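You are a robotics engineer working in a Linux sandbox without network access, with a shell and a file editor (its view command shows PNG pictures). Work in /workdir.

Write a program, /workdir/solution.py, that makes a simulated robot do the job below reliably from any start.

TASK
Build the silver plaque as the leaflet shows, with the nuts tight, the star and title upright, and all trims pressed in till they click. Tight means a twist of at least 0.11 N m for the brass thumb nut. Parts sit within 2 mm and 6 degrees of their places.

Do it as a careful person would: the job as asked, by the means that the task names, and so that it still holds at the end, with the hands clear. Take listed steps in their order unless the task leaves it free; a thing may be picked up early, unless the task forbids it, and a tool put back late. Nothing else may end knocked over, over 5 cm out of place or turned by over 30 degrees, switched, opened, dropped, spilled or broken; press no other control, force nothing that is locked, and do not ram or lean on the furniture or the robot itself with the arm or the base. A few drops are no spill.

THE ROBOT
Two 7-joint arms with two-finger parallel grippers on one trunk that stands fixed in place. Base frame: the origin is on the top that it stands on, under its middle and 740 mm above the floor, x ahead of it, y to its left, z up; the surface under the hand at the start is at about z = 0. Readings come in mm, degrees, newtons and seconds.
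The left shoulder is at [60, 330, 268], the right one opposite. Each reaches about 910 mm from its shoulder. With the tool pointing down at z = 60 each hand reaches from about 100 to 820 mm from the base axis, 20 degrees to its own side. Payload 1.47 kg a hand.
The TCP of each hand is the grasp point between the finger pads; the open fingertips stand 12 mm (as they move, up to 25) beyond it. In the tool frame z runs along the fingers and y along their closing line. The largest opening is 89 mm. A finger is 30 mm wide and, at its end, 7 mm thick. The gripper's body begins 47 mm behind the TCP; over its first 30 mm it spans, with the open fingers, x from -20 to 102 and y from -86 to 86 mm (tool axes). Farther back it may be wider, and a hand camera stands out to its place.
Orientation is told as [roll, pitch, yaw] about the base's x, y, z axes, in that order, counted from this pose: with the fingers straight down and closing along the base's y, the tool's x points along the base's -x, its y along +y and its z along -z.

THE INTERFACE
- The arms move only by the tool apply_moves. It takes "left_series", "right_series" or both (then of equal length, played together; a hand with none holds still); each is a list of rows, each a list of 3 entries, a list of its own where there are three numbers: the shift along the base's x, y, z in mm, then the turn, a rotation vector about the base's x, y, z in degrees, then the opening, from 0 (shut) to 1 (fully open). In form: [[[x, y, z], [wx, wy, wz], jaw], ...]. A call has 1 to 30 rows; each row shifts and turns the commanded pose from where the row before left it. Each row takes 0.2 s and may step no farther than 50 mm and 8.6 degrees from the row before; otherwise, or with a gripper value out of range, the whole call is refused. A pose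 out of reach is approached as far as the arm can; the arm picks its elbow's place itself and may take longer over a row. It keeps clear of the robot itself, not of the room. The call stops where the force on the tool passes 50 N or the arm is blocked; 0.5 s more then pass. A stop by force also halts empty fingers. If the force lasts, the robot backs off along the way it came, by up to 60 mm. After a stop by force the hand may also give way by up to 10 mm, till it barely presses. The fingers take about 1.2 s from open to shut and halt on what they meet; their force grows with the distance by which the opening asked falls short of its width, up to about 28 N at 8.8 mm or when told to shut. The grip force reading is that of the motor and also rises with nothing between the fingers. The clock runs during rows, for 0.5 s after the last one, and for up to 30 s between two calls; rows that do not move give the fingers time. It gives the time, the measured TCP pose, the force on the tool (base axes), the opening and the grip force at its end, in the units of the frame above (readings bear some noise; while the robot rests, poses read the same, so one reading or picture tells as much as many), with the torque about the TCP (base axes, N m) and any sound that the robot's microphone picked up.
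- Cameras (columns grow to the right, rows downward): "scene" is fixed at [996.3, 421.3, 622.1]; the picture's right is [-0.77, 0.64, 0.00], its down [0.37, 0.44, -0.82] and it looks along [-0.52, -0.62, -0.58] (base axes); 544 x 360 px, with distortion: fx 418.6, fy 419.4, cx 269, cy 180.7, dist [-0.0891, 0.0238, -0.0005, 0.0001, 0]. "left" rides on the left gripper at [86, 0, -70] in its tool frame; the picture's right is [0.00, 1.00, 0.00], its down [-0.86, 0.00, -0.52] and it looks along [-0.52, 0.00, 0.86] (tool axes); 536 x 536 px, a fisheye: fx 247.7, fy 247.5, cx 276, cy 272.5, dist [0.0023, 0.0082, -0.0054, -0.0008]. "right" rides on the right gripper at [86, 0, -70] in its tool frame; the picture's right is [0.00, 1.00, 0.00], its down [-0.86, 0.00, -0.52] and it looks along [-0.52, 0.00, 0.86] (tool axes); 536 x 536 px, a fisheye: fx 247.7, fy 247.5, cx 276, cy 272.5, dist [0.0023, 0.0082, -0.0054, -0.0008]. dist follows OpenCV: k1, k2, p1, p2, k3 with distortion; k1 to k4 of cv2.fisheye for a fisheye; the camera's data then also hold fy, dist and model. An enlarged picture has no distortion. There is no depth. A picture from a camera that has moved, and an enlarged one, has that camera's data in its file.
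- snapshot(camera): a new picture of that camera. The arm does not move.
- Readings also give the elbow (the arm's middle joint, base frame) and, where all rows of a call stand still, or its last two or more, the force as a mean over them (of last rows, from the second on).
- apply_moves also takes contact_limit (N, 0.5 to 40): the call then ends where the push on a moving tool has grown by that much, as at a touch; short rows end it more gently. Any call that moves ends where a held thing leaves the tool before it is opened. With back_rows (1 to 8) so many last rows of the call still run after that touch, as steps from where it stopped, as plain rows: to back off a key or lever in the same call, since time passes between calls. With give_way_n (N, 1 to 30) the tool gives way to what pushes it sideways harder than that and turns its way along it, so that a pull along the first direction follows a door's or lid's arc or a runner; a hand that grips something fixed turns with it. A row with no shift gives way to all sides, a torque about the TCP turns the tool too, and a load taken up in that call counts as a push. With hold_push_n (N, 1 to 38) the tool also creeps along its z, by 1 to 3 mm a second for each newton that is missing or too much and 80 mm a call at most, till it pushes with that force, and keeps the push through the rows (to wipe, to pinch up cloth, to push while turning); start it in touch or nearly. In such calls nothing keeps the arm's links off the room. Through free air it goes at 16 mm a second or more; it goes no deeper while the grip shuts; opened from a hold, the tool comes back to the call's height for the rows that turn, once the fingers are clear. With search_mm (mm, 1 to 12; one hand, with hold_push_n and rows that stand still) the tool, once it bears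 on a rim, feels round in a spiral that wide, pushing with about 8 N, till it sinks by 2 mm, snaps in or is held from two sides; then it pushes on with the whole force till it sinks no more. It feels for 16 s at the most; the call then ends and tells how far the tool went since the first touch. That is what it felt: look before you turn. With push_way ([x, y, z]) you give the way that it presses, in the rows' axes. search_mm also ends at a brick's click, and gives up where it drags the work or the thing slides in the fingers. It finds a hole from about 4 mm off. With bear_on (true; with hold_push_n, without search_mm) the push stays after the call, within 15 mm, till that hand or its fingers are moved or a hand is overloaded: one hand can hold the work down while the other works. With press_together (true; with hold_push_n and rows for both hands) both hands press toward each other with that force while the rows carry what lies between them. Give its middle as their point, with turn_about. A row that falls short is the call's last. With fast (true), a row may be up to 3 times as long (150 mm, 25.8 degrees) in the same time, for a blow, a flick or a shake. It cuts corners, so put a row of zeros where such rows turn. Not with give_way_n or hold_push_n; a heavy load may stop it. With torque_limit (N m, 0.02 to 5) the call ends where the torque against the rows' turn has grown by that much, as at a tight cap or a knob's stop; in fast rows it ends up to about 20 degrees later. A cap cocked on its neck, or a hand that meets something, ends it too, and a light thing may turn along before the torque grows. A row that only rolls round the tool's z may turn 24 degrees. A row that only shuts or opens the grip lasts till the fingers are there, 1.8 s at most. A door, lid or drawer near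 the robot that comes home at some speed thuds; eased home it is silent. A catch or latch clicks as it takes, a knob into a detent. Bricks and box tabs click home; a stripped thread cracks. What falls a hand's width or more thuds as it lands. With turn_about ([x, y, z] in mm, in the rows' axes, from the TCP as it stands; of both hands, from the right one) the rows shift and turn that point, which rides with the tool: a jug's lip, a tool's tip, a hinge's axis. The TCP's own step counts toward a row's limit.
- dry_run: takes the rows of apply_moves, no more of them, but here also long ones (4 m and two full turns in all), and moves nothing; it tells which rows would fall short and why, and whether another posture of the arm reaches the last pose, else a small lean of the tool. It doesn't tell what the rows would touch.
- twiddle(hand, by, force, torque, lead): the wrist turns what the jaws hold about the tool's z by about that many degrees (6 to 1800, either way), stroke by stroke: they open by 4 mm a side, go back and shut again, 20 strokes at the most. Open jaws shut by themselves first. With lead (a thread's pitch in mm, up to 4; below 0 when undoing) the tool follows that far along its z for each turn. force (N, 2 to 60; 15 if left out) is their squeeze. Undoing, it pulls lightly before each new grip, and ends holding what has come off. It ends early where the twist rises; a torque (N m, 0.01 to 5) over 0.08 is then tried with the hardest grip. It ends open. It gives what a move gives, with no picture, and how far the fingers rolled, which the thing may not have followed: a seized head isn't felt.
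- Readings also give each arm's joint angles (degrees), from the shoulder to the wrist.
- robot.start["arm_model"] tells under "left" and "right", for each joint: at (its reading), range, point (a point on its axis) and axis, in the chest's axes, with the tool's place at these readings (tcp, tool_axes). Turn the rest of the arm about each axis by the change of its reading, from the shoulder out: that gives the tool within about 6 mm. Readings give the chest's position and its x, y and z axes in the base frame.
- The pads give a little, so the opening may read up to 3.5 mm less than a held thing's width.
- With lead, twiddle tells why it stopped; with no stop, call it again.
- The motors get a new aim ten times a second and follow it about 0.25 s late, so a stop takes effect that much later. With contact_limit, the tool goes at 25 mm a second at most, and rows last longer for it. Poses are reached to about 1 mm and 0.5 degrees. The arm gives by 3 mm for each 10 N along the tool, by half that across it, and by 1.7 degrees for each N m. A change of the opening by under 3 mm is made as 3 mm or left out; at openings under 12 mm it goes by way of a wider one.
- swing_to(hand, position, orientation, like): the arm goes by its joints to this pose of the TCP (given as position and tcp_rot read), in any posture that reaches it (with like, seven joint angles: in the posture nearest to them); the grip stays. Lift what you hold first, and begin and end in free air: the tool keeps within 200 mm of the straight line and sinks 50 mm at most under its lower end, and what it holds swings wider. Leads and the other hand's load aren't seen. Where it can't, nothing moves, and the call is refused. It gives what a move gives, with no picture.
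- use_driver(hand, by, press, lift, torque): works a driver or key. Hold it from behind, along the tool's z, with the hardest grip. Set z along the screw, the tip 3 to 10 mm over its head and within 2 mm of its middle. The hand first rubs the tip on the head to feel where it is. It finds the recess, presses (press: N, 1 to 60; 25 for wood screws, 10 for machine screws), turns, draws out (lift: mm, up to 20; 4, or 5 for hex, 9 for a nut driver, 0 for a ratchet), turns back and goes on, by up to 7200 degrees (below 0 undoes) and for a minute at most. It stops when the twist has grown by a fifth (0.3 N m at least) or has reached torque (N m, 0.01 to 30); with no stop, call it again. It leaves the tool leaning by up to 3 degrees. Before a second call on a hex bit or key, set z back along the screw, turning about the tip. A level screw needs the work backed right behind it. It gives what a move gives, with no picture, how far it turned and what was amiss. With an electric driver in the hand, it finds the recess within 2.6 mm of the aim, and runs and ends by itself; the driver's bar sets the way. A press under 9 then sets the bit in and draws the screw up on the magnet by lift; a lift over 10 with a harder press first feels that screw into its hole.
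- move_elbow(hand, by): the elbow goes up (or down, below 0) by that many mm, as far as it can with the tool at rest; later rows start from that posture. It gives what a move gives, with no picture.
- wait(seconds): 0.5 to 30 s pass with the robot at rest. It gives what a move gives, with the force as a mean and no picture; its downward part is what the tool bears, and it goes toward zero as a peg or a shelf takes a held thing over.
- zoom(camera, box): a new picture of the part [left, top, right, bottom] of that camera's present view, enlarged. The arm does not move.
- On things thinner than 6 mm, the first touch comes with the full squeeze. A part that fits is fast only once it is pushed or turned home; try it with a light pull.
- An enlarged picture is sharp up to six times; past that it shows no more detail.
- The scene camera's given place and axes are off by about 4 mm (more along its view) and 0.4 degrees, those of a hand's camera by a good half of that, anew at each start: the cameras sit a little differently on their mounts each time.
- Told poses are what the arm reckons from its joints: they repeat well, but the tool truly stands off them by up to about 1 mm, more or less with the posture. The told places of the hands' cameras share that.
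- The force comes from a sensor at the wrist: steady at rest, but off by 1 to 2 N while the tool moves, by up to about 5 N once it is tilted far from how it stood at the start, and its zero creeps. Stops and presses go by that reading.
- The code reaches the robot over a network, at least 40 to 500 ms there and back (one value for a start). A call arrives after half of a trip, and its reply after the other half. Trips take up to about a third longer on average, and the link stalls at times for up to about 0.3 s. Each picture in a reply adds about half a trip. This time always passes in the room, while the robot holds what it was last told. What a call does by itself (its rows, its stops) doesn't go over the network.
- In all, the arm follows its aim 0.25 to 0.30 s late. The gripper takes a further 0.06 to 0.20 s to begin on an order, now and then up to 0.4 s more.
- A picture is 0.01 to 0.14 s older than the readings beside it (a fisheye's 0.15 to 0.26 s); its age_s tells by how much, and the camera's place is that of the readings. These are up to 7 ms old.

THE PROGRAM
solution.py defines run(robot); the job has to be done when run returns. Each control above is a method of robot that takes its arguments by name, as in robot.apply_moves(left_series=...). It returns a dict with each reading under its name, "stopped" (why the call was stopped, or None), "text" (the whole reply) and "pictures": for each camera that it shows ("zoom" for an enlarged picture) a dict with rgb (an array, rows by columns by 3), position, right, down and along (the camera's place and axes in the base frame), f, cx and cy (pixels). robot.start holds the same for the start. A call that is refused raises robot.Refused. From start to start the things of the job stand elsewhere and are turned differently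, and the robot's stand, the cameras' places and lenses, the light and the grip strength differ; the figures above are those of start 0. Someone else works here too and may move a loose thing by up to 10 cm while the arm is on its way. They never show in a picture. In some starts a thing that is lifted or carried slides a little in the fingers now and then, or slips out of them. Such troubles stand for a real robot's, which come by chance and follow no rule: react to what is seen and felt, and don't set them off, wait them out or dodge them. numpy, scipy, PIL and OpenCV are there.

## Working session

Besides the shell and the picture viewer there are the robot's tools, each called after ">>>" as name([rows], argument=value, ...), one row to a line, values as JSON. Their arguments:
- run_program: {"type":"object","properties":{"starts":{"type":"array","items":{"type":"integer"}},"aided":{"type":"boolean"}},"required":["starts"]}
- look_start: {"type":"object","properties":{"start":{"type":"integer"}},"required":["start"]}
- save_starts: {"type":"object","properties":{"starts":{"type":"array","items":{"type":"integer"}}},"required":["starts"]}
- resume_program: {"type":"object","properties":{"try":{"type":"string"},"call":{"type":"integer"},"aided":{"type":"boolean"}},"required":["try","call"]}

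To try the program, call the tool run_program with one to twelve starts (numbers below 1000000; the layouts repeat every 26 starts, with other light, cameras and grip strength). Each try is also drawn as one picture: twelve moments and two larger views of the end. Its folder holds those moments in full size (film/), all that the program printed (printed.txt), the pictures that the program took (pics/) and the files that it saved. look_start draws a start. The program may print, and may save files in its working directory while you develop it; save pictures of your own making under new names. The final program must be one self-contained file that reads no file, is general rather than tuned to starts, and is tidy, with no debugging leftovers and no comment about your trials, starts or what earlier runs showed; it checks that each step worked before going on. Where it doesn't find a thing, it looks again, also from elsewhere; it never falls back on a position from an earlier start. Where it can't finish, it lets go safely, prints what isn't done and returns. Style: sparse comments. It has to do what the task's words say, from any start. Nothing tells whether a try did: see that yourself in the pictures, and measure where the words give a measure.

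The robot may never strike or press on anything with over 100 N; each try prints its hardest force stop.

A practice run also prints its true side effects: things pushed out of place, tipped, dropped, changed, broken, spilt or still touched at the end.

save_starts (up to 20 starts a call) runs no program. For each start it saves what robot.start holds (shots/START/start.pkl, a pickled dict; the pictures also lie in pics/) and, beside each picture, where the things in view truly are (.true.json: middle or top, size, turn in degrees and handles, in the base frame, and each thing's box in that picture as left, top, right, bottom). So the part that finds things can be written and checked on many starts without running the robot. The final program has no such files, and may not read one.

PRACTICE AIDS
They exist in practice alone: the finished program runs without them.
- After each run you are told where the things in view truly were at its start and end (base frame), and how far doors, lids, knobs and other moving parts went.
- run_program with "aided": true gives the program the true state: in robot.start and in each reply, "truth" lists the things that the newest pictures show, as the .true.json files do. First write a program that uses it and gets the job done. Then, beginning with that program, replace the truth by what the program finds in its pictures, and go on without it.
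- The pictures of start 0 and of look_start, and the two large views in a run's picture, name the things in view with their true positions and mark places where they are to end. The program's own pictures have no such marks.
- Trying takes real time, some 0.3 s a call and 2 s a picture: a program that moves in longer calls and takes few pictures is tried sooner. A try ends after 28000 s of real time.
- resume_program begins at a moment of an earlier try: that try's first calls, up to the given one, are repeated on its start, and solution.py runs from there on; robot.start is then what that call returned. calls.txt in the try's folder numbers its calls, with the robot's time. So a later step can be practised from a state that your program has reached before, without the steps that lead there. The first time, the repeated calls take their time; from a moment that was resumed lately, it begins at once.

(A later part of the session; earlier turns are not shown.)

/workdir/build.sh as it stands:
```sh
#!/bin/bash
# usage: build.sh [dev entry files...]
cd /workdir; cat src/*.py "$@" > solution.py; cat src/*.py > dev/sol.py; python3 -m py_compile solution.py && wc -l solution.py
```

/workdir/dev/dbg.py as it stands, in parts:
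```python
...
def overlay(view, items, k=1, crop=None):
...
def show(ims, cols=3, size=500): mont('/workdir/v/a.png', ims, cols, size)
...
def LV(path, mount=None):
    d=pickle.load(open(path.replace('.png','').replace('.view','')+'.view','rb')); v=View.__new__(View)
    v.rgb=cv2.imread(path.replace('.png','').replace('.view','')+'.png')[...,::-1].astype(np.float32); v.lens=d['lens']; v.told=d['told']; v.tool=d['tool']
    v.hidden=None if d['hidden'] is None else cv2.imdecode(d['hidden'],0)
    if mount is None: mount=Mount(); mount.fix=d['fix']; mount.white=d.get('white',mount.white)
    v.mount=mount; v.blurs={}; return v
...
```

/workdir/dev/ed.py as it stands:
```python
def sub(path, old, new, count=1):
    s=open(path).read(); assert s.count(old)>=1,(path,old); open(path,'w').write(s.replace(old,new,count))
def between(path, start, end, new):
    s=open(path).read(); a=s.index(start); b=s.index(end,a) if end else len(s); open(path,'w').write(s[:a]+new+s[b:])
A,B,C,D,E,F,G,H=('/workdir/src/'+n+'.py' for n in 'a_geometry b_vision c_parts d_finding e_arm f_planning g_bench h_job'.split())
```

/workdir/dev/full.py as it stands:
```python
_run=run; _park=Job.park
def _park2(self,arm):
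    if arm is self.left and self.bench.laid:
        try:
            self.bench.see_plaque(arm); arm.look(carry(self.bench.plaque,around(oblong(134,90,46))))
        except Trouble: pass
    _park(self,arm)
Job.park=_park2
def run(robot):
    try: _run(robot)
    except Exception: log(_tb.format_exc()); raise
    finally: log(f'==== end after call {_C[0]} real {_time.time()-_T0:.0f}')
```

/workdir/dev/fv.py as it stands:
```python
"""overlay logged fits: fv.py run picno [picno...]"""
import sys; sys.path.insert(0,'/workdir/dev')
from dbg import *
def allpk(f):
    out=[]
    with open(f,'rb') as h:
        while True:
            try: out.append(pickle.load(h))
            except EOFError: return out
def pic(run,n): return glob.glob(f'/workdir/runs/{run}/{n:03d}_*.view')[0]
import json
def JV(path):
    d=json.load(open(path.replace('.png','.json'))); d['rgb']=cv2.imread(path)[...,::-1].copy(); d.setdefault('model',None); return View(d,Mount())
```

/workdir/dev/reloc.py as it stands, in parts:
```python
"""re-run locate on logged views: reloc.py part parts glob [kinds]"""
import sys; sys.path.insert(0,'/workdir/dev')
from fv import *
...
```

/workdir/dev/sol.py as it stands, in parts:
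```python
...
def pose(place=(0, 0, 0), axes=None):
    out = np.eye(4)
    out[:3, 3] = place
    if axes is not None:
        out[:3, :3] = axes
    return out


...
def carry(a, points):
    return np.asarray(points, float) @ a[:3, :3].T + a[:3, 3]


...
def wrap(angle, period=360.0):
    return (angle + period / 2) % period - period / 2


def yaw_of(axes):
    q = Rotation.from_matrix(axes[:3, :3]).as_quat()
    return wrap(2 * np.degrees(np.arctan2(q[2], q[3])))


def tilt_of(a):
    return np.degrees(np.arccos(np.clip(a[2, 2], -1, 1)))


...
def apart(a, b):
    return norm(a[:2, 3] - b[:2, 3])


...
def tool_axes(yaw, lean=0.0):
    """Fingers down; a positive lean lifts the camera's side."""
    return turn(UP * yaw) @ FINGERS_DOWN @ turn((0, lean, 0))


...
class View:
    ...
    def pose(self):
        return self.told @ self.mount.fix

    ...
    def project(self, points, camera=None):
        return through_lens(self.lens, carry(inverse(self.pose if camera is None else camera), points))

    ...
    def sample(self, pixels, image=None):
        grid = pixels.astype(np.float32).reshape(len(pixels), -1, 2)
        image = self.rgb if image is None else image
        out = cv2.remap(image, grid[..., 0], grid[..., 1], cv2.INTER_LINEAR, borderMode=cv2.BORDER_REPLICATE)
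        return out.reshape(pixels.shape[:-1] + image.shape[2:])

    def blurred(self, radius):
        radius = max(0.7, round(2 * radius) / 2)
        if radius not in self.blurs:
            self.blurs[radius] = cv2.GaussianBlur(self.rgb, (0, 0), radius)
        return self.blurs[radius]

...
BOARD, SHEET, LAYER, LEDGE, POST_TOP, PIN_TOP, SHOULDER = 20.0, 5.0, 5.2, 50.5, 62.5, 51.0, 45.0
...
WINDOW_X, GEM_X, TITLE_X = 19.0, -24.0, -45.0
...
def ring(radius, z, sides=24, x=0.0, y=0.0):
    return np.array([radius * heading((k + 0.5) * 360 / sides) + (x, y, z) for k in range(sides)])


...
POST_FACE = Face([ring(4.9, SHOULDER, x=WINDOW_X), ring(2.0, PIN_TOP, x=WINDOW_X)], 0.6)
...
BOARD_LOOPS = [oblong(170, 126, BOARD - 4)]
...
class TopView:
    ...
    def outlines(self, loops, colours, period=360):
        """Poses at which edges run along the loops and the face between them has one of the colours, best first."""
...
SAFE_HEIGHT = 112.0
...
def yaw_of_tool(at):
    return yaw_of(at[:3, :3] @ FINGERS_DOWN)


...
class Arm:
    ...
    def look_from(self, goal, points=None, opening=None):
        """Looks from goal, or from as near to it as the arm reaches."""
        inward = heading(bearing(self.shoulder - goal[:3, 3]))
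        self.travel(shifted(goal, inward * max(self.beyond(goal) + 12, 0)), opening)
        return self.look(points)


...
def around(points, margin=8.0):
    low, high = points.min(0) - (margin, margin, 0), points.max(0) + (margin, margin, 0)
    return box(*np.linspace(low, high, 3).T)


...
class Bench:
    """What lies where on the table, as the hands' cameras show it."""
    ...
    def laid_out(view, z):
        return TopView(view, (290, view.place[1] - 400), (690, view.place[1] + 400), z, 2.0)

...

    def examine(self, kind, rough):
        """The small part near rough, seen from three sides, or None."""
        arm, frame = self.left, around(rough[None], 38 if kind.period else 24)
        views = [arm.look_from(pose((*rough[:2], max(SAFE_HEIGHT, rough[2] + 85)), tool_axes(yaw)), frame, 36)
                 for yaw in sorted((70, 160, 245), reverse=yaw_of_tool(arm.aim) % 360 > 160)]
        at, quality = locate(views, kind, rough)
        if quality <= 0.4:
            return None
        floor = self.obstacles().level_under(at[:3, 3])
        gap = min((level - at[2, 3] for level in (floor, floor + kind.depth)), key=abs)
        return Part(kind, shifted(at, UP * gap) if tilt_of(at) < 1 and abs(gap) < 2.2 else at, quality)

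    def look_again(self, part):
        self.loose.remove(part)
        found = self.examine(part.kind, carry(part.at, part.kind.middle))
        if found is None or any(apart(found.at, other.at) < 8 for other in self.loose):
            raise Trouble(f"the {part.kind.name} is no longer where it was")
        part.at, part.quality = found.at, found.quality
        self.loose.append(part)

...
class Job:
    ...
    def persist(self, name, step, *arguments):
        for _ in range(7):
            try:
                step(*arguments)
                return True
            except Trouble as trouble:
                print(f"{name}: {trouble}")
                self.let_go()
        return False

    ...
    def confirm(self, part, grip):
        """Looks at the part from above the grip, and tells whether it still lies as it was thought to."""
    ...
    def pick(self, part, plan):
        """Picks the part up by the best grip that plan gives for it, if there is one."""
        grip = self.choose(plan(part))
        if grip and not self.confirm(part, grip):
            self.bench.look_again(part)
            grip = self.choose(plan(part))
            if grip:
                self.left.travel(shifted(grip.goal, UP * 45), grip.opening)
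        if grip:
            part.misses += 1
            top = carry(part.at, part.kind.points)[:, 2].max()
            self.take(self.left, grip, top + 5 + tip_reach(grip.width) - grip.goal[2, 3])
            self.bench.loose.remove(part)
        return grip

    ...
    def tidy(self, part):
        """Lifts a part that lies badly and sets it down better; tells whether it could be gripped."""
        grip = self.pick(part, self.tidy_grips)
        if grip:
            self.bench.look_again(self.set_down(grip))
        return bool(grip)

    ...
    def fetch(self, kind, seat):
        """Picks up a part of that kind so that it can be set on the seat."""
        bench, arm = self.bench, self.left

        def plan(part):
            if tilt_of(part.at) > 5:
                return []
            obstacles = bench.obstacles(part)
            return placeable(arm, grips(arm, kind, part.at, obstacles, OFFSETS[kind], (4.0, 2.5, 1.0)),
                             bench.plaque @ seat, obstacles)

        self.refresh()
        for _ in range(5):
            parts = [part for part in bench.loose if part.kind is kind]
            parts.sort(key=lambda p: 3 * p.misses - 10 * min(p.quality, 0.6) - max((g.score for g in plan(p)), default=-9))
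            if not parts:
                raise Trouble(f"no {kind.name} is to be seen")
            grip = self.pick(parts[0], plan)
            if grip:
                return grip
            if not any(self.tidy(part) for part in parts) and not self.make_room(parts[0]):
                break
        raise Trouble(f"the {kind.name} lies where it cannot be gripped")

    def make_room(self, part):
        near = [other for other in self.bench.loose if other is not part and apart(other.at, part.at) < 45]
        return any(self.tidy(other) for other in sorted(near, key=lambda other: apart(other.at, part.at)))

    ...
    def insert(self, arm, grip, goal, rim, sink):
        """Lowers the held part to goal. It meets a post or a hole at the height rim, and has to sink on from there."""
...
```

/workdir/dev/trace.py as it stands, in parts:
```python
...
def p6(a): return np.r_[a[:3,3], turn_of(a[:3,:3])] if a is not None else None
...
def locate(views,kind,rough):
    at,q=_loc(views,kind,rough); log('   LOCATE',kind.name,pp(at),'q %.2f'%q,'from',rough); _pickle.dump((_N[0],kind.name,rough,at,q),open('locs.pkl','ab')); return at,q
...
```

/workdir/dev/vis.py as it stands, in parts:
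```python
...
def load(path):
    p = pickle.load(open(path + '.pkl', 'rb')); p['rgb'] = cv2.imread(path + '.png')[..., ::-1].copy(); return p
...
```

```bash
cd /workdir; cat > /tmp/e1.py <<'E'
import sys; sys.path.insert(0,'/workdir/dev')
from ed import *
sub('/workdir/dev/trace.py',"if arm is self.left and self.bench.laid:","if arm is self.left and self.bench.fitted:")
between(G,'''    def examine(self, kind, rough):''','''        if quality <= 0.4:''','''    def examine(self, kind, rough, doubt=False):
        """The small part near rough, seen from three sides, or from five if there is doubt; else None."""
        arm, frame, views = self.left, around(rough[None], 38 if kind.period else 24), []
        for yaws in ((70, 160, 245), (115, 205)):
            views += [arm.look_from(pose((*rough[:2], max(SAFE_HEIGHT, rough[2] + 85)), tool_axes(yaw)), frame, 36)
                      for yaw in sorted(yaws, reverse=yaw_of_tool(arm.aim) % 360 > 160)]
            at, quality = locate(views, kind, rough)
            if quality < 0.3 or (quality > 0.6 and not doubt):
                break
''')
sub(G,"found = self.examine(part.kind, carry(part.at, part.kind.middle))","found = self.examine(part.kind, carry(part.at, part.kind.middle), part.misses > 0)")
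sub(H,"        if grip and not self.confirm(part, grip):","        if grip and (part.misses or not self.confirm(part, grip)):")
sub(H,'''            if not any(self.tidy(part) for part in parts) and not self.make_room(parts[0]):
                break
''','''            if any(self.tidy(part) for part in parts):
                continue
            if not parts[0].misses:
                parts[0].misses += 1
                bench.look_again(parts[0])
            elif not self.make_room(parts[0]):
                break
''')
sub(H,"        for _ in range(5):\n            parts = [part","        for _ in range(7):\n            parts = [part")
E
python3 /tmp/e1.py; ./build.sh; grep -n -B3 -A3 "met something" runs/031_start61/log.txt runs/031_start57/log.txt | cut -d- -f2- | cut -c1-190 | head -40; grep -n -B9 "no longer where" runs/031_start51/log.txt | cut -c1-150 | grep -E "fit|LOCATE|pic"
```

```text
1981 solution.py
226-#188 307s l settle<close_on<take 3 [444.5, 141.5, 45.4] [0.0, 0.1, 134.9] F [-0.2, -0.2, 0.2] Tz 0.0 gap 22.1 0.0 q [57, 13, -30, 137, 12, 32, -28] 
227-#189 308s l settle<close_on<take 3 [443.7, 141.1, 45.2] [-0.2, -0.3, 135.0] F [0.0, -0.7, 0.4] Tz -0.01 gap 22.1 0.0 q [57, 13, -30, 137, 12, 32, -27] 
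228-#190 309s l feel<close_on<take 8 [444.2, 140.8, 44.5] [-0.2, -0.3, 135.0] F [-0.1, -0.6, 0.2] Tz -0.01 gap 22.1 0.0 q [57, 13, -30, 137, 12, 32, -28] ['stopped in row 3 (left hand): the 
runs/031_start61/log.txt:229:!!!! TROUBLE the fingers met something over the blue gem ['tidy_all', '<genexpr>', 'tidy', 'pick', '_take2', 'take', 'close_on']
230-#191 310s l grip<release<let_go 1 [444.1, 140.8, 44.4] [-0.2, -0.3, 134.9] F [0.1, -0.4, 0.0] Tz -0.01 gap 27.2 0.1 q [57, 13, -30, 137, 12, 32, -28] 
231-#192 311s l feel<rise<release 4 [443.8, 140.9, 58.5] [-0.2, -0.3, 134.9] F [0.0, -0.5, 0.1] Tz -0.01 gap 27.2 0.0 q [57, 11, -31, 137, 9, 34, -26] 
232-#193 313s l go<travel<let_go 5 [444.4, 141.4, 111.9] [0.1, 0.0, 134.9] F [0.1, -0.3, 0.2] Tz -0.01 gap 27.2 0.1 q [58, 3, -32, 135, 2, 43, -21] 
-
268-#223 359s l settle<close_on<take 3 [438.5, 138.0, 45.4] [0.2, 0.3, 104.8] F [-0.1, -0.3, 0.2] Tz -0.01 gap 22.4 0.1 q [70, 15, -42, 138, 19, 32, -62] 
269-#224 360s l settle<close_on<take 3 [439.3, 138.1, 45.8] [0.2, -0.2, 105.1] F [0.0, -0.4, 0.1] Tz -0.01 gap 22.4 0.1 q [70, 15, -42, 137, 18, 33, -62] 
270-#225 362s l feel<close_on<take 8 [439.5, 138.0, 44.6] [0.2, -0.2, 105.1] F [-0.2, -0.5, 0.1] Tz -0.01 gap 22.4 0.1 q [70, 15, -42, 137, 19, 33, -62] ['stopped in row 2 (left hand): the f
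runs/031_start61/log.txt:271:!!!! TROUBLE the fingers met something over the blue gem ['tidy_all', '<genexpr>', 'tidy', 'pick', '_take2', 'take', 'close_on']
272-#226 362s l grip<release<let_go 1 [439.5, 138.0, 44.5] [0.2, -0.2, 105.1] F [-0.3, -0.5, 0.1] Tz -0.01 gap 27.2 0.0 q [70, 15, -42, 137, 19, 33, -62] 
273-#227 364s l feel<rise<release 4 [439.4, 138.1, 58.9] [0.2, -0.2, 105.2] F [-0.2, -0.3, 0.1] Tz -0.01 gap 27.2 0.0 q [71, 12, -44, 137, 15, 35, -59] 
274-#228 366s l go<travel<let_go 5 [438.6, 138.4, 112.0] [-0.1, 0.0, 105.1] F [-0.2, -0.5, 0.2] Tz -0.01 gap 27.2 0.0 q [74, 2, -47, 136, 2, 42, -50] 
-
701-   TAKE collar [390.44  60.07  26.76] yaw 90 held [-7.    0.   26.76] open 20.6 score 8.8
702-#548 892s l go<close_on<take 4 [390.4, 60.6, 37.6] [0.2, 0.0, 89.8] F [-0.2, 0.3, -0.2] Tz 0.0 gap 20.0 0.0 q [61, 13, -22, 138, 10, 30, -58] 
703-#549 893s l feel<close_on<take 5 [390.2, 61.3, 31.1] [0.2, 0.0, 89.8] F [-0.7, 0.5, 0.5] Tz 0.01 gap 20.0 0.1 q [61, 14, -21, 138, 10, 29, -59] ['stopped in row 5 (left hand): the force 
runs/031_start57/log.txt:704:!!!! TROUBLE the fingers met something over the collar ['put_collar', 'fetch', 'pick', '_take2', 'take', 'close_on']
705-#550 894s l grip<release<let_go 1 [390.4, 60.3, 31.2] [0.2, 0.0, 89.8] F [-0.3, 0.3, -0.3] Tz 0.0 gap 25.3 0.0 q [61, 14, -21, 138, 11, 29, -59] 
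706-#551 896s l feel<rise<release 4 [389.8, 60.3, 45.4] [0.2, 0.0, 89.8] F [-0.4, 0.4, -0.4] Tz 0.0 gap 25.3 0.0 q [62, 12, -22, 138, 9, 32, -57] 
707-#552 898s l go<travel<let_go 5 [389.8, 60.1, 112.6] [0.0, 0.1, 89.8] F [-0.3, 0.2, -0.4] Tz 0.0 gap 25.3 0.0 q [62, 2, -23, 136, 1, 42, -52] 
640-   pic 123_look_from
642-   pic 124_look_from
646-   pic 125_look_from
647-   LOCATE nut [400.31 311.46  54.6 ] tilt 93 yaw -88.1 q 0.25 from [378.1  317.77  14.  ]
648:!!!! TROUBLE the nut is no longer where it was ['put_nut', 'start_nut', 'fetch', 'pick', 'look_again']Traceback (most recent call last):
  File "/tmp/e1.py", line 3, in <module>
    sub('/workdir/dev/trace.py',"if arm is self.left and self.bench.laid:","if arm is self.left and self.bench.fitted:")
    ~~~^^^^^^^^^^^^^^^^^^^^^^^^^^^^^^^^^^^^^^^^^^^^^^^^^^^^^^^^^^^^^^^^^^^^^^^^^^^^^^^^^^^^^^^^^^^^^^^^^^^^^^^^^^^^^^^^^
  File "/workdir/dev/ed.py", line 2, in sub
    s=open(path).read(); assert s.count(old)>=1,(path,old); open(path,'w').write(s.replace(old,new,count))
                                ^^^^^^^^^^^^^^^
AssertionError: ('/workdir/dev/trace.py', 'if arm is self.left and self.bench.laid:')
```

```bash
cd /workdir; sed -i "s#/workdir/dev/trace.py#/workdir/dev/full.py#" /tmp/e1.py; python3 /tmp/e1.py; ./build.sh; grep -n "bench.fitted" dev/full.py; sed -n 216,228p runs/031_start61/log.txt | cut -c1-260; python3 - <<'E'
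import sys; sys.path.insert(0,'/workdir/dev')
from fv import *
st=pickle.load(open('runs/031_start61/state01.pkl','rb')); print(p6(st['plaque']),p6(st['tray']))
for n,a,q,m in st['loose']:
    if a[1,3]<190: print(n,a[:3,3],round(tilt_of(a)),round(q,2))
E
```

```text
1989 solution.py
3:    if arm is self.left and self.bench.fitted:
   pic 068_look_from
#182 297s l go<travel<look_from 12 [521.0, 200.7, 112.2] [0.0, 0.1, -114.9] F [0.0, -0.1, 0.2] Tz -0.01 gap 36.0 0.0 q [58, 14, -43, 124, 14, 46, 71] 
   pic 069_look_from
   LOCATE blue gem [520.96 200.52  10.13] tilt 0 yaw 0.0 q 0.82 from [520.67 200.69  15.45]
#184 303s l go<travel<confirm 17 [444.1, 140.5, 71.4] [0.0, 0.3, 135.2] F [0.1, -0.4, 0.3] Tz 0.0 gap 22.1 0.0 q [59, 9, -32, 137, 8, 35, -24] 
   pic 070_confirm
   fit confirm<pick<tidy [436.4  147.92  10.86] tilt 180 yaw -90.0 d [ 0.24 -0.98  0.    0.    0.    0.  ] q 0.95
   TAKE blue gem [443.94 141.12  26.19] yaw 135 held [-11.     0.    15.33] open 22.6 score -8.1
#186 304s l go<close_on<take 3 [444.6, 140.7, 45.4] [0.0, 0.1, 135.2] F [-0.1, -0.4, 0.2] Tz -0.01 gap 22.1 0.1 q [57, 13, -30, 137, 12, 32, -28] 
#187 306s l settle<close_on<take 3 [443.4, 140.8, 44.9] [0.0, 0.1, 134.9] F [-0.1, -0.2, 0.6] Tz -0.01 gap 22.1 0.1 q [57, 13, -30, 138, 12, 32, -28] 
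#188 307s l settle<close_on<take 3 [444.5, 141.5, 45.4] [0.0, 0.1, 134.9] F [-0.2, -0.2, 0.2] Tz 0.0 gap 22.1 0.0 q [57, 13, -30, 137, 12, 32, -28] 
#189 308s l settle<close_on<take 3 [443.7, 141.1, 45.2] [-0.2, -0.3, 135.0] F [0.0, -0.7, 0.4] Tz -0.01 gap 22.1 0.0 q [57, 13, -30, 137, 12, 32, -27] 
#190 309s l feel<close_on<take 8 [444.2, 140.8, 44.5] [-0.2, -0.3, 135.0] F [-0.1, -0.6, 0.2] Tz -0.01 gap 22.1 0.0 q [57, 13, -30, 137, 12, 32, -28] ['stopped in row 3 (left hand): the force on the']
[ 566.62 -298.25    0.      0.      0.     -0.15] [450.84 285.46  -0.     0.     0.     0.07]
nut [388.37 187.61   6.  ] 0 0.8
blue gem [436.16 148.9   10.86] 180 0.88
nut [534.79 163.39   0.  ] 0 0.82
```

```bash
cd /workdir; sed -n 1,50p runs/031_start61/log.txt | grep -E "fit|pic|calib" | cut -c1-150 | sed -n 1,40p; grep -n "fit_plaque" runs/031_start61/log.txt | grep -v "#" | sed -n 1,24p | cut -c1-150 | tail -14;  python3 - <<'E'
import sys; sys.path.insert(0,'/workdir/dev')
from fv import *
for f in sorted(glob.glob('runs/0[123]*/state01.pkl')):
    run=f.split('/')[1]; a=pickle.load(open(f,'rb'))['plaque']; b=pickle.load(open(sorted(glob.glob(f'runs/{run}/state*.pkl'))[-1],'rb'))['plaque']
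    if apart(a,b)>15 or abs(wrap(yaw_of(a)-yaw_of(b)))>20: print(run,p6(a),p6(b))
E
```

```text
   pic 001_look_from
   pic 002_overviews
   pic 003_look_from
   fit resting<calibrate<find_parts [ 393.22 -202.99   11.57] tilt 0 yaw 180.0 d [ 1.22  3.91 -2.43  0.    0.   -0.02] q 0.97
   fit resting<calibrate<find_parts [ 393.22 -202.99   11.57] tilt 0 yaw 180.0 d [ 1.22  3.91 -2.43  0.    0.   -0.02] q 0.97
   fit side_shown<resting<calibrate [ 393.19 -203.03   11.57] tilt 0 yaw 180.0 d [-0.03 -0.04  0.    0.    0.    0.  ] q 0.95
   pic 004_look_from
   pic 005_look_from
   pic 006_look_from
   pic 007_look_from
   pic 008_look_from
   calibrate [ 390.81 -204.5    13.99] tilt 0 yaw 179.8 q 0.85 [ 2.85  1.26 -2.63  0.21 -0.09 -0.12]
   pic 009_overviews
   pic 010_look_from
   fit fit_plaque<see_plaque<find_parts [ 557.18 -299.75    0.1 ] tilt 0 yaw -0.1 d [-0.82 -0.14  0.1   0.    0.   -0.09] q 0.03
   fit fit_plaque<see_plaque<find_parts [ 566.62 -298.25   -0.  ] tilt 0 yaw -0.2 d [ 8.62  1.37 -0.    0.    0.   -0.15] q 0.46
   fit fit_plaque<see_plaque<find_parts [ 566.62 -298.25   -0.  ] tilt 0 yaw -0.2 d [0. 0. 0. 0. 0. 0.] q 0.00
   fit fit_plaque<see_plaque<find_parts [ 566.62 -298.25   -0.  ] tilt 0 yaw 179.8 d [0. 0. 0. 0. 0. 0.] q 0.00
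   pic 011_look_from
   pic 012_look_from
   pic 013_look_from
   pic 014_look_from
   fit survey<refresh<find_parts [450.84 285.46  -0.  ] tilt 0 yaw 0.1 d [ 0.84  4.46 -0.    0.    0.    0.07] q 0.74
   pic 015_look_from
   pic 016_look_from
   pic 017_look_from
333:   fit fit_plaque<see_plaque<bring [ 571.22 -319.34   -0.02] tilt 0 yaw -0.1 d [ 3.22  1.42 -0.02  0.    0.   -0.14] q 0.19
334:   fit fit_plaque<see_plaque<bring [ 571.42 -324.3    -0.46] tilt 0 yaw -0.2 d [ 3.42 -3.55 -0.46  0.    0.   -0.16] q 0.17
338:   fit fit_plaque<see_plaque<bring [ 540.17 -311.06    0.05] tilt 0 yaw 0.1 d [ 2.17 -1.31  0.05  0.    0.    0.06] q 0.03
339:   fit fit_plaque<see_plaque<bring [ 536.92 -316.2     0.12] tilt 0 yaw -3.9 d [-1.08 -6.45  0.12  0.    0.   -3.86] q 0.02
344:   fit fit_plaque<see_plaque<bring [ 541.41 -311.86    0.  ] tilt 0 yaw 0.1 d [-0.59 -1.12  0.    0.    0.    0.09] q 0.03
345:   fit fit_plaque<see_plaque<bring [ 541.67 -311.93   -0.12] tilt 0 yaw 0.2 d [-0.33 -1.19 -0.12  0.    0.    0.17] q 0.03
349:   fit fit_plaque<see_plaque<bring [ 540.62 -312.45    0.08] tilt 0 yaw -0.2 d [ 2.62 -2.81  0.08  0.    0.   -0.18] q 0.03
350:   fit fit_plaque<see_plaque<bring [ 539.93 -318.02   -0.07] tilt 0 yaw -4.3 d [ 1.93 -8.38 -0.07  0.    0.   -4.33] q 0.02
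353:   fit fit_plaque<see_plaque<bring [ 570.54 -311.42    0.05] tilt 0 yaw -0.1 d [ 2.54 -0.68  0.05  0.    0.   -0.07] q 0.23
354:   fit fit_plaque<see_plaque<bring [ 570.55 -311.34    0.04] tilt 0 yaw -0.1 d [ 2.55 -0.59  0.04  0.    0.   -0.07] q 0.23
358:   fit fit_plaque<see_plaque<bring [ 540.42 -336.59   -0.03] tilt 0 yaw -0.0 d [ 2.42  0.05 -0.03  0.    0.   -0.02] q 0.02
359:   fit fit_plaque<see_plaque<bring [ 537.17 -341.48   -0.04] tilt 0 yaw -0.2 d [-0.83 -4.84 -0.04  0.    0.   -0.25] q 0.12
364:   fit fit_plaque<see_plaque<bring [465.55  62.98  -0.61] tilt 0 yaw 2.6 d [-0.45 -2.68 -0.61  0.    0.   -0.38] q 0.89
365:   fit fit_plaque<see_plaque<bring [465.55  62.98  -0.61] tilt 0 yaw 2.6 d [-0.45 -2.68 -0.61  0.    0.   -0.38] q 0.89Traceback (most recent call last):
  File "<stdin>", line 5, in <module>
  File "/workdir/dev/sol.py", line 73, in apart
    return norm(a[:2, 3] - b[:2, 3])
                ~^^^^^^^
TypeError: 'NoneType' object is not subscriptable
```

```bash
cd /workdir; python3 - <<'E'
import sys; sys.path.insert(0,'/workdir/dev')
from fv import *
Q=[];P=[]
for f in sorted(glob.glob('runs/0[23]*/fits.pkl')):
    by={}
    for n,w,g,a,q in allpk(f):
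        if w.startswith('fit_plaque'): by.setdefault(n,[]).append((q,a))
    for n,l in by.items():
        q=max(l[0][0],l[1][0])
        if q>0.3: Q.append(q)
        if 0.3<q<0.56: print(f.split('/')[1],n,round(q,2),l[1][1][:3,3],[round(x[0],2) for x in l[2:]])
        if len(l)==4: P.append(sorted([l[2][0],l[3][0]]))
print(np.percentile(Q,[0,1,5,25,50]),np.percentile(P,[0,2,5,50,95,100],axis=0).T)
ims=[]
for n in (9,10):
    v=LV(pic('031_start61',n)); ims.append(v.rgb[...,::-1].astype(np.uint8))
v=LV(pic('031_start61',9)); top=Bench.laid_out(v,16); print([(round(s,2),a[:2,3]) for s,a in top.outlines(BOARD_LOOPS,['board'],180)])
ims.append(top.rgb[...,::-1].clip(0,255).astype(np.uint8))
show(ims,3,430)
E
```

```text
022_start1 10 0.39 [415.86 -74.99   0.04] []
023_start39 10 0.35 [ 566.83 -299.15    0.08] []
023_start39 12 0.39 [ 398.42 -198.44   -0.02] []
023_start39 122 0.37 [424.   56.5   0. ] []
023_start42 10 0.35 [ 567.34 -298.64    0.1 ] []
023_start42 15 0.41 [ 398.39 -198.55    0.18] []
023_start44 10 0.33 [ 566.18 -297.78    0.18] []
023_start44 12 0.36 [ 397.81 -198.23   -0.08] []
031_start51 12 0.38 [ 399.89 -199.27   -0.12] []
031_start52 10 0.37 [ 437.89 -164.27   -1.18] []
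031_start54 113 0.53 [398.72 -42.04  -0.07] []
031_start56 10 0.47 [ 566.58 -298.42   -0.02] [0.0, 0.0]
031_start58 13 0.34 [ 566.09 -320.43    0.07] []
031_start58 15 0.35 [410.55 -75.85  -0.66] []
031_start59 104 0.5 [427.89 -33.77   0.18] []
031_start60 13 0.42 [ 567.31 -321.71    0.05] []
031_start61 10 0.46 [ 566.62 -298.25   -0.  ] [0.0, 0.0]
031_start61 91 0.35 [ 571.21 -292.9     0.08] []
031_start61 131 0.52 [465.16  63.24   0.34] []
031_start62 10 0.31 [ 567.37 -300.72    0.12] []
031_start62 12 0.37 [ 398.49 -200.1     0.03] []
[0.31 0.37 0.75 0.82 0.85] [[0.   0.   0.   0.   0.33 0.35]
 [0.   0.   0.   0.   0.63 0.74]]
[(0.34, array([ 558.  , -299.61])), (0.31, array([ 558.  , -333.61]))]
```

View /workdir/v/a.png

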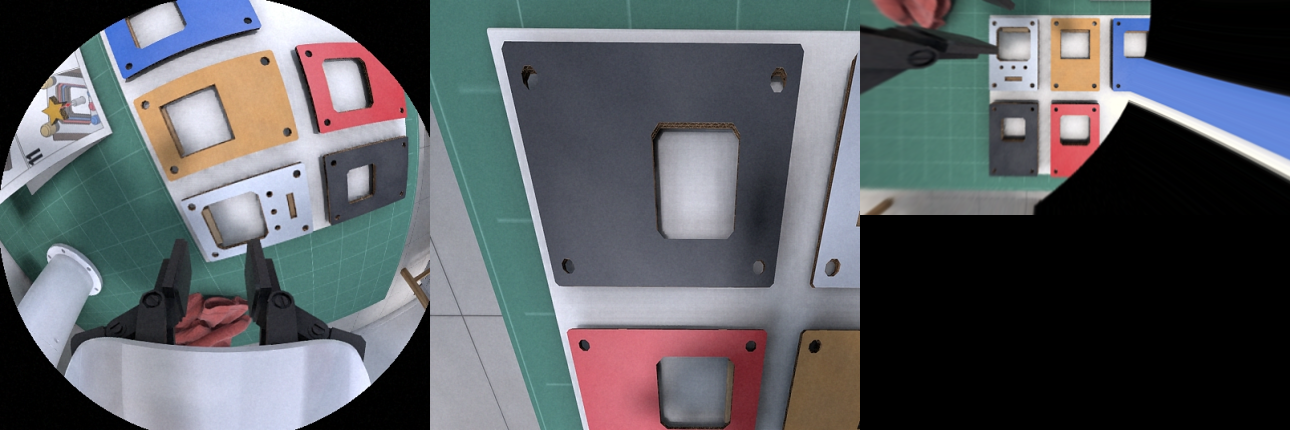

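```bash
cd /workdir; python3 - <<'E'
import sys; sys.path.insert(0,'/workdir/dev')
from fv import *
for f in sorted(glob.glob('runs/0[23][13]*/fits.pkl')):
    by={}
    for n,w,g,a,q in allpk(f):
        if w.startswith('fit_plaque'): by.setdefault(n,[]).append((q,a))
    print(f.split('/')[1][4:],' '.join(f'{n}:{l[2][0]:.2f}/{l[3][0]:.2f}' for n,l in by.items() if len(l)==4))
E
```

```text
start39 15:0.27/0.43 92:0.46/0.28
start40 18:0.22/0.42 93:0.47/0.35
start41 15:0.29/0.40 70:0.38/0.27
start42 18:0.24/0.54 105:0.44/0.29
start43 16:0.65/0.15 79:0.62/0.07
start44 15:0.43/0.29 73:0.41/0.19
start45 18:0.34/0.64 69:0.56/0.23
start46 15:0.07/0.67 78:0.61/0.06
start47 12:0.12/0.49 67:0.54/0.27
start48 18:0.48/0.19 81:0.44/0.34
start49 15:0.30/0.46 86:0.46/0.33
start50 14:0.19/0.52 65:0.55/0.21
start51 15:0.28/0.36 78:0.46/0.29
start52 12:0.54/0.27 71:0.41/0.31
start53 14:0.66/0.07 69:0.74/0.12
start54 14:0.55/0.22 89:0.55/0.28 96:0.00/0.00
start55 14:0.58/0.28 69:0.38/0.35
start56 10:0.00/0.00 126:0.35/0.47 127:0.53/0.25
start57 18:0.27/0.61 85:0.53/0.20
start58 18:0.57/0.20 88:0.51/0.33 95:0.00/0.00
start59 18:0.52/0.31 85:0.42/0.28
start60 18:0.47/0.33 81:0.45/0.27
start61 10:0.00/0.00 107:0.11/0.46
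start62 15:0.44/0.24 106:0.54/0.31
```

```bash
cd /workdir; python3 - <<'E'
import sys; sys.path.insert(0,'/workdir/dev')
from fv import *
ims=[]
for run,n in (('031_start55',69),('031_start51',15),('023_start41',70)):
    v=LV(pic(run,n)); l=[a for m,w,g,a,q in allpk(f'runs/{run}/fits.pkl') if m==n and w.startswith('fit_plaque')]
    ims.append(overlay(v,[(POST_FACE,l[2]),(POST_FACE,l[3])],1.5,4))
show(ims,3,400)
E
```

```text
(no output)
```

View /workdir/v/a.png

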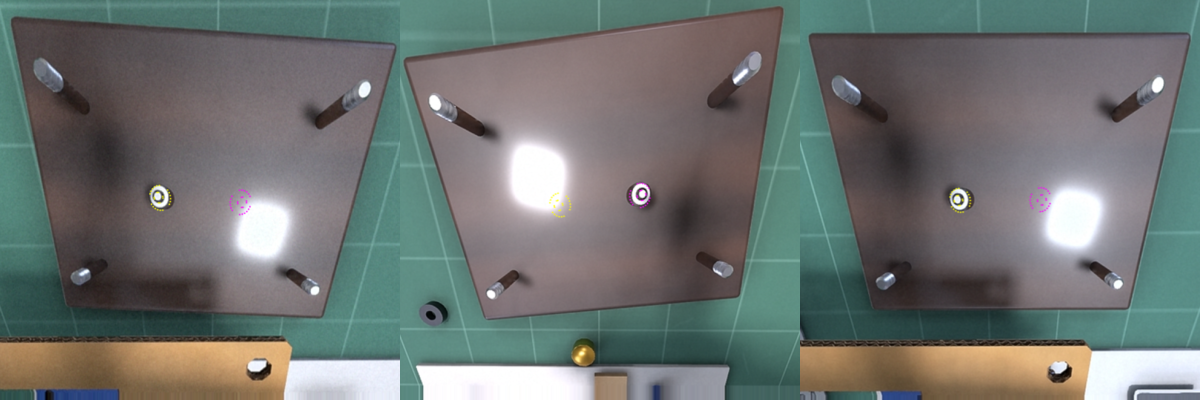

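```bash
cd /workdir; python3 - <<'E'
import sys; sys.path.insert(0,'/workdir/dev')
from fv import *
R=[]
pts=np.vstack([ring(r,SHOULDER,24,WINDOW_X) for r in (2,3,4,5,6)])
for f in sorted(glob.glob('runs/0[123]*/fits.pkl')):
    run=f.split('/')[1]; by={}
    for n,w,g,a,q in allpk(f):
        if w.startswith('fit_plaque'): by.setdefault(n,[]).append((q,a,g))
    for n,l in by.items():
        if len(l)!=4: continue
        try: v=LV(pic(run,n))
        except Exception: continue
        fine=abs(v.blurred(0.7)-v.blurred(2.0)).mean(-1)
        c=[v.sample(v.project(carry(x[2],pts)),fine).mean() for x in l[2:]]
        R.append(sorted(c))
        if max(c)<4*min(c) or (c[0]>c[1])!=(l[2][0]>l[3][0]): print(run,n,np.round(c,1),[round(x[0],2) for x in l[2:]])
print(len(R),np.percentile(R,[0,5,50,95,100],axis=0).T)
E
```

```text
022_start0 17 [23.9  0.3] [0.0, 0.0]
022_start1 12 [0.8 2.1] [0.0, 0.0]
022_start1 18 [0.8 1.7] [0.0, 0.0]
022_start1 19 [0.9 1.7] [0.0, 0.0]
022_start1 26 [0.8 0.7] [0.0, 0.0]
022_start1 27 [0.8 1.6] [0.0, 0.0]
022_start1 34 [0.9 0.7] [0.0, 0.0]
022_start1 35 [0.8 1.5] [0.0, 0.0]
022_start1 42 [0.9 0.7] [0.0, 0.0]
022_start1 43 [1.  1.8] [0.0, 0.0]
022_start1 50 [0.9 0.8] [0.0, 0.0]
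022_start1 51 [0.8 1.7] [0.0, 0.0]
022_start1 58 [0.9 0.7] [0.0, 0.0]
022_start1 59 [0.9 1.7] [0.0, 0.0]
022_start11 18 [0.8 2.4] [0.0, 0.0]
022_start11 26 [0.9 2.8] [0.0, 0.0]
022_start11 34 [0.9 2.6] [0.0, 0.0]
022_start11 42 [1.1 3.1] [0.0, 0.0]
022_start11 50 [1.2 2.8] [0.0, 0.0]
022_start11 57 [1.3 4.5] [0.0, 0.0]
022_start11 58 [1.3 2.7] [0.0, 0.0]
022_start19 17 [2.5 1.8] [0.0, 0.0]
022_start19 18 [0.6 1.7] [0.0, 0.0]
022_start19 25 [2.1 1.6] [0.0, 0.0]
022_start19 26 [0.6 1.8] [0.0, 0.0]
022_start19 33 [2.3 1.8] [0.0, 0.0]
022_start19 34 [0.6 1.7] [0.0, 0.0]
022_start19 41 [2.7 1.7] [0.0, 0.0]
022_start19 42 [0.6 1.7] [0.0, 0.0]
022_start19 49 [2.9 2. ] [0.0, 0.0]
022_start19 50 [0.7 2.1] [0.0, 0.0]
022_start19 57 [2.7 1.7] [0.0, 0.0]
022_start19 58 [0.7 2. ] [0.0, 0.0]
022_start22 11 [0.5 1.6] [0.0, 0.0]
022_start22 17 [2.5 1.8] [0.0, 0.0]
022_start22 18 [0.6 1.5] [0.0, 0.0]
022_start22 25 [0.5 0.5] [0.0, 0.0]
022_start22 26 [0.6 1.6] [0.0, 0.0]
022_start22 33 [0.6 0.4] [0.0, 0.0]
022_start22 34 [0.6 1.5] [0.0, 0.0]
022_start22 41 [0.6 0.4] [0.0, 0.0]
022_start22 42 [0.8 1.6] [0.0, 0.0]
022_start22 49 [0.6 0.4] [0.0, 0.0]
022_start22 50 [0.8 1.6] [0.0, 0.0]
022_start22 57 [0.7 0.4] [0.0, 0.0]
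022_start22 58 [1.1 1.9] [0.0, 0.0]
022_start3 11 [0.4 1.1] [0.0, 0.0]
022_start3 18 [0.6 1.6] [0.0, 0.0]
022_start3 26 [0.6 1.6] [0.0, 0.0]
022_start3 34 [0.7 1.5] [0.0, 0.0]
022_start3 42 [0.6 1.6] [0.0, 0.0]
022_start3 49 [0.7 2.6] [0.0, 0.0]
022_start3 50 [0.8 1.8] [0.0, 0.0]
022_start3 58 [1.1 2.2] [0.0, 0.0]
022_start7 11 [0.4 1.6] [0.0, 0.0]
022_start7 17 [0.4 1.3] [0.0, 0.0]
022_start7 18 [0.5 1.5] [0.0, 0.0]
022_start7 25 [0.4 1.4] [0.0, 0.0]
022_start7 26 [0.5 1.3] [0.0, 0.0]
022_start7 33 [0.4 1.3] [0.0, 0.0]
022_start7 34 [0.5 1.3] [0.0, 0.0]
022_start7 41 [0.4 1.2] [0.0, 0.0]
022_start7 45 [1.5 2. ] [0.0, 0.0]
022_start7 49 [2.5 2.5] [0.0, 0.0]
031_start54 96 [17.8  0.3] [0.0, 0.0]
031_start56 10 [0.6 0.8] [0.0, 0.0]
031_start58 95 [18.4  0.6] [0.0, 0.0]
132 [[ 0.32  0.4   0.8   1.65  2.45]
 [ 0.5   0.84  2.76 29.39 32.24]]
```

```bash
cd /workdir; for s in 1 3 7 11 19 22; do echo $s $(sort runs/022_start$s/printed.txt | uniq -c | tr '\n' ' ' | cut -c1-200); done; grep -c . runs/022_start1/solution.py; tail -30 runs/022_start1/solution.py | grep -v "^$" | head -30 | cut -c1-160; grep "fit_plaque" runs/022_start1/log.txt | grep -v "#" | head -8 | cut -c1-140
```

```text
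1 1 FAILED brown card 1 brown card: dropped on purpose 6 brown card: the plaque is not where it was 1 setting down: the brown card has slipped out
3 1 FAILED brown card 1 brown card: dropped on purpose 6 brown card: the plaque is not where it was
7 1 FAILED brown card 1 brown card: dropped on purpose 1 brown card: the brown card lies where it cannot be gripped 2 brown card: the fingers missed the brown card 3 brown
11 1 FAILED brown card 1 brown card: dropped on purpose 6 brown card: the plaque is not where it was
19 1 FAILED brown card 1 brown card: dropped on purpose 6 brown card: the plaque is not where it was
22 1 FAILED brown card 1 brown card: dropped on purpose 6 brown card: the plaque is not where it was 1 setting down: the brown card has slipped out
1637
    def __getattr__(s,n): return getattr(s.r,n)
def run_steps(robot,first=0,last=99,state=None):
    job=Job(Resumed(robot) if state else robot)
    if state: restore(job,_pickle.load(open(state,'rb'))); _S[0]=first; _C[0]+=3
    steps=job.steps()[first:last]
    while steps and job.persist(*steps[0]): steps.pop(0)
    _pickle.dump(dump(job),open(f'state{_S[0]:02d}.pkl','wb')); log(f'==== end after call {_C[0]} real {_time.time()-_T0:.0f}')
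    print('left:',[s[0] for s in steps],'calls',_C[0],'real',round(_time.time()-_T0)); return job
def run(robot):
    job=Job(robot); b=job.bench; R=job.right; L=job.left
    rng=np.random.default_rng(int(abs(robot.start['pictures']['scene']['position'][0])*10)); dropped=set()
    def ready():
        b.spot_sheets(b.overview(R,470,-300)); b.find_tray(); job.change_hands(); b.see_plaque(R)
    job.persist('ready',ready)
    see=b.see_plaque
    def see2(arm):
        g=arm.load
        if g and g.kind not in dropped:
            dropped.add(g.kind); u=rng.uniform(0.4,2.0)
            A=upright(arm.aim,112); B_=overhead(arm,b.plaque[:3,3]); C_=shifted(b.plaque@g.kind.seat@inverse(g.held),UP*(POST_TOP+40-g.kind.seat[2,3]))
            a,c,t=(A,B_,u) if u<1 else (B_,C_,u-1)
            ys=[arm.middle(p[:3,3])+wrap(yaw_of_tool(p)-arm.middle(p[:3,3])) for p in (a,c)]
            arm.travel(pose(a[:3,3]+t*(c[:3,3]-a[:3,3]),tool_axes(ys[0]+t*(ys[1]-ys[0]))))
            arm.load=None; arm.grip(arm.gap+4); arm.play([arm.row()]*4,arm.aim); log('   DROP',g.kind.name,'u %.2f'%u,arm.at[:3,3])
            raise Trouble('dropped on purpose')
        see(arm)
    b.see_plaque=see2
    for s in SHEETS:
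        if not job.persist(s.name,job.lay,s): print('FAILED',s.name); break
    R.look_from(overhead(R,b.plaque[:3,3],200)); log(f'==== end after call {_C[0]} real {_time.time()-_T0:.0f}')
   fit fit_plaque<see_plaque<ready [416.18 -79.53   0.03] tilt 0 yaw 4.1 d [-1.82  0.07  0.03  0.    0.    1.06] q 0.39
   fit fit_plaque<see_plaque<ready [415.86 -74.99   0.04] tilt 0 yaw 4.1 d [-2.14  4.61  0.04  0.    0.    1.06] q 0.39
   fit fit_plaque<see_plaque<ready [ 538.32 -406.9     0.33] tilt 0 yaw -0.1 d [-3.68 -0.38  0.33  0.    0.   -0.06] q 0.84
   fit fit_plaque<see_plaque<ready [ 538.31 -406.89    0.35] tilt 0 yaw -0.1 d [-3.69 -0.37  0.35  0.    0.   -0.06] q 0.84
   fit fit_plaque<see_plaque<ready [ 538.32 -406.9     0.33] tilt 0 yaw -0.1 d [0. 0. 0. 0. 0. 0.] q 0.00
   fit fit_plaque<see_plaque<ready [ 538.32 -406.9     0.33] tilt 0 yaw 179.9 d [0. 0. 0. 0. 0. 0.] q 0.00
   fit fit_plaque<see_plaque<see2 [ 538.3  -407.11    0.  ] tilt 0 yaw -0.1 d [-0.02 -0.21  0.    0.    0.   -0.05] q 0.74
   fit fit_plaque<see_plaque<see2 [ 538.3  -407.11    0.  ] tilt 0 yaw -0.1 d [-0.02 -0.21  0.    0.    0.   -0.05] q 0.74
```

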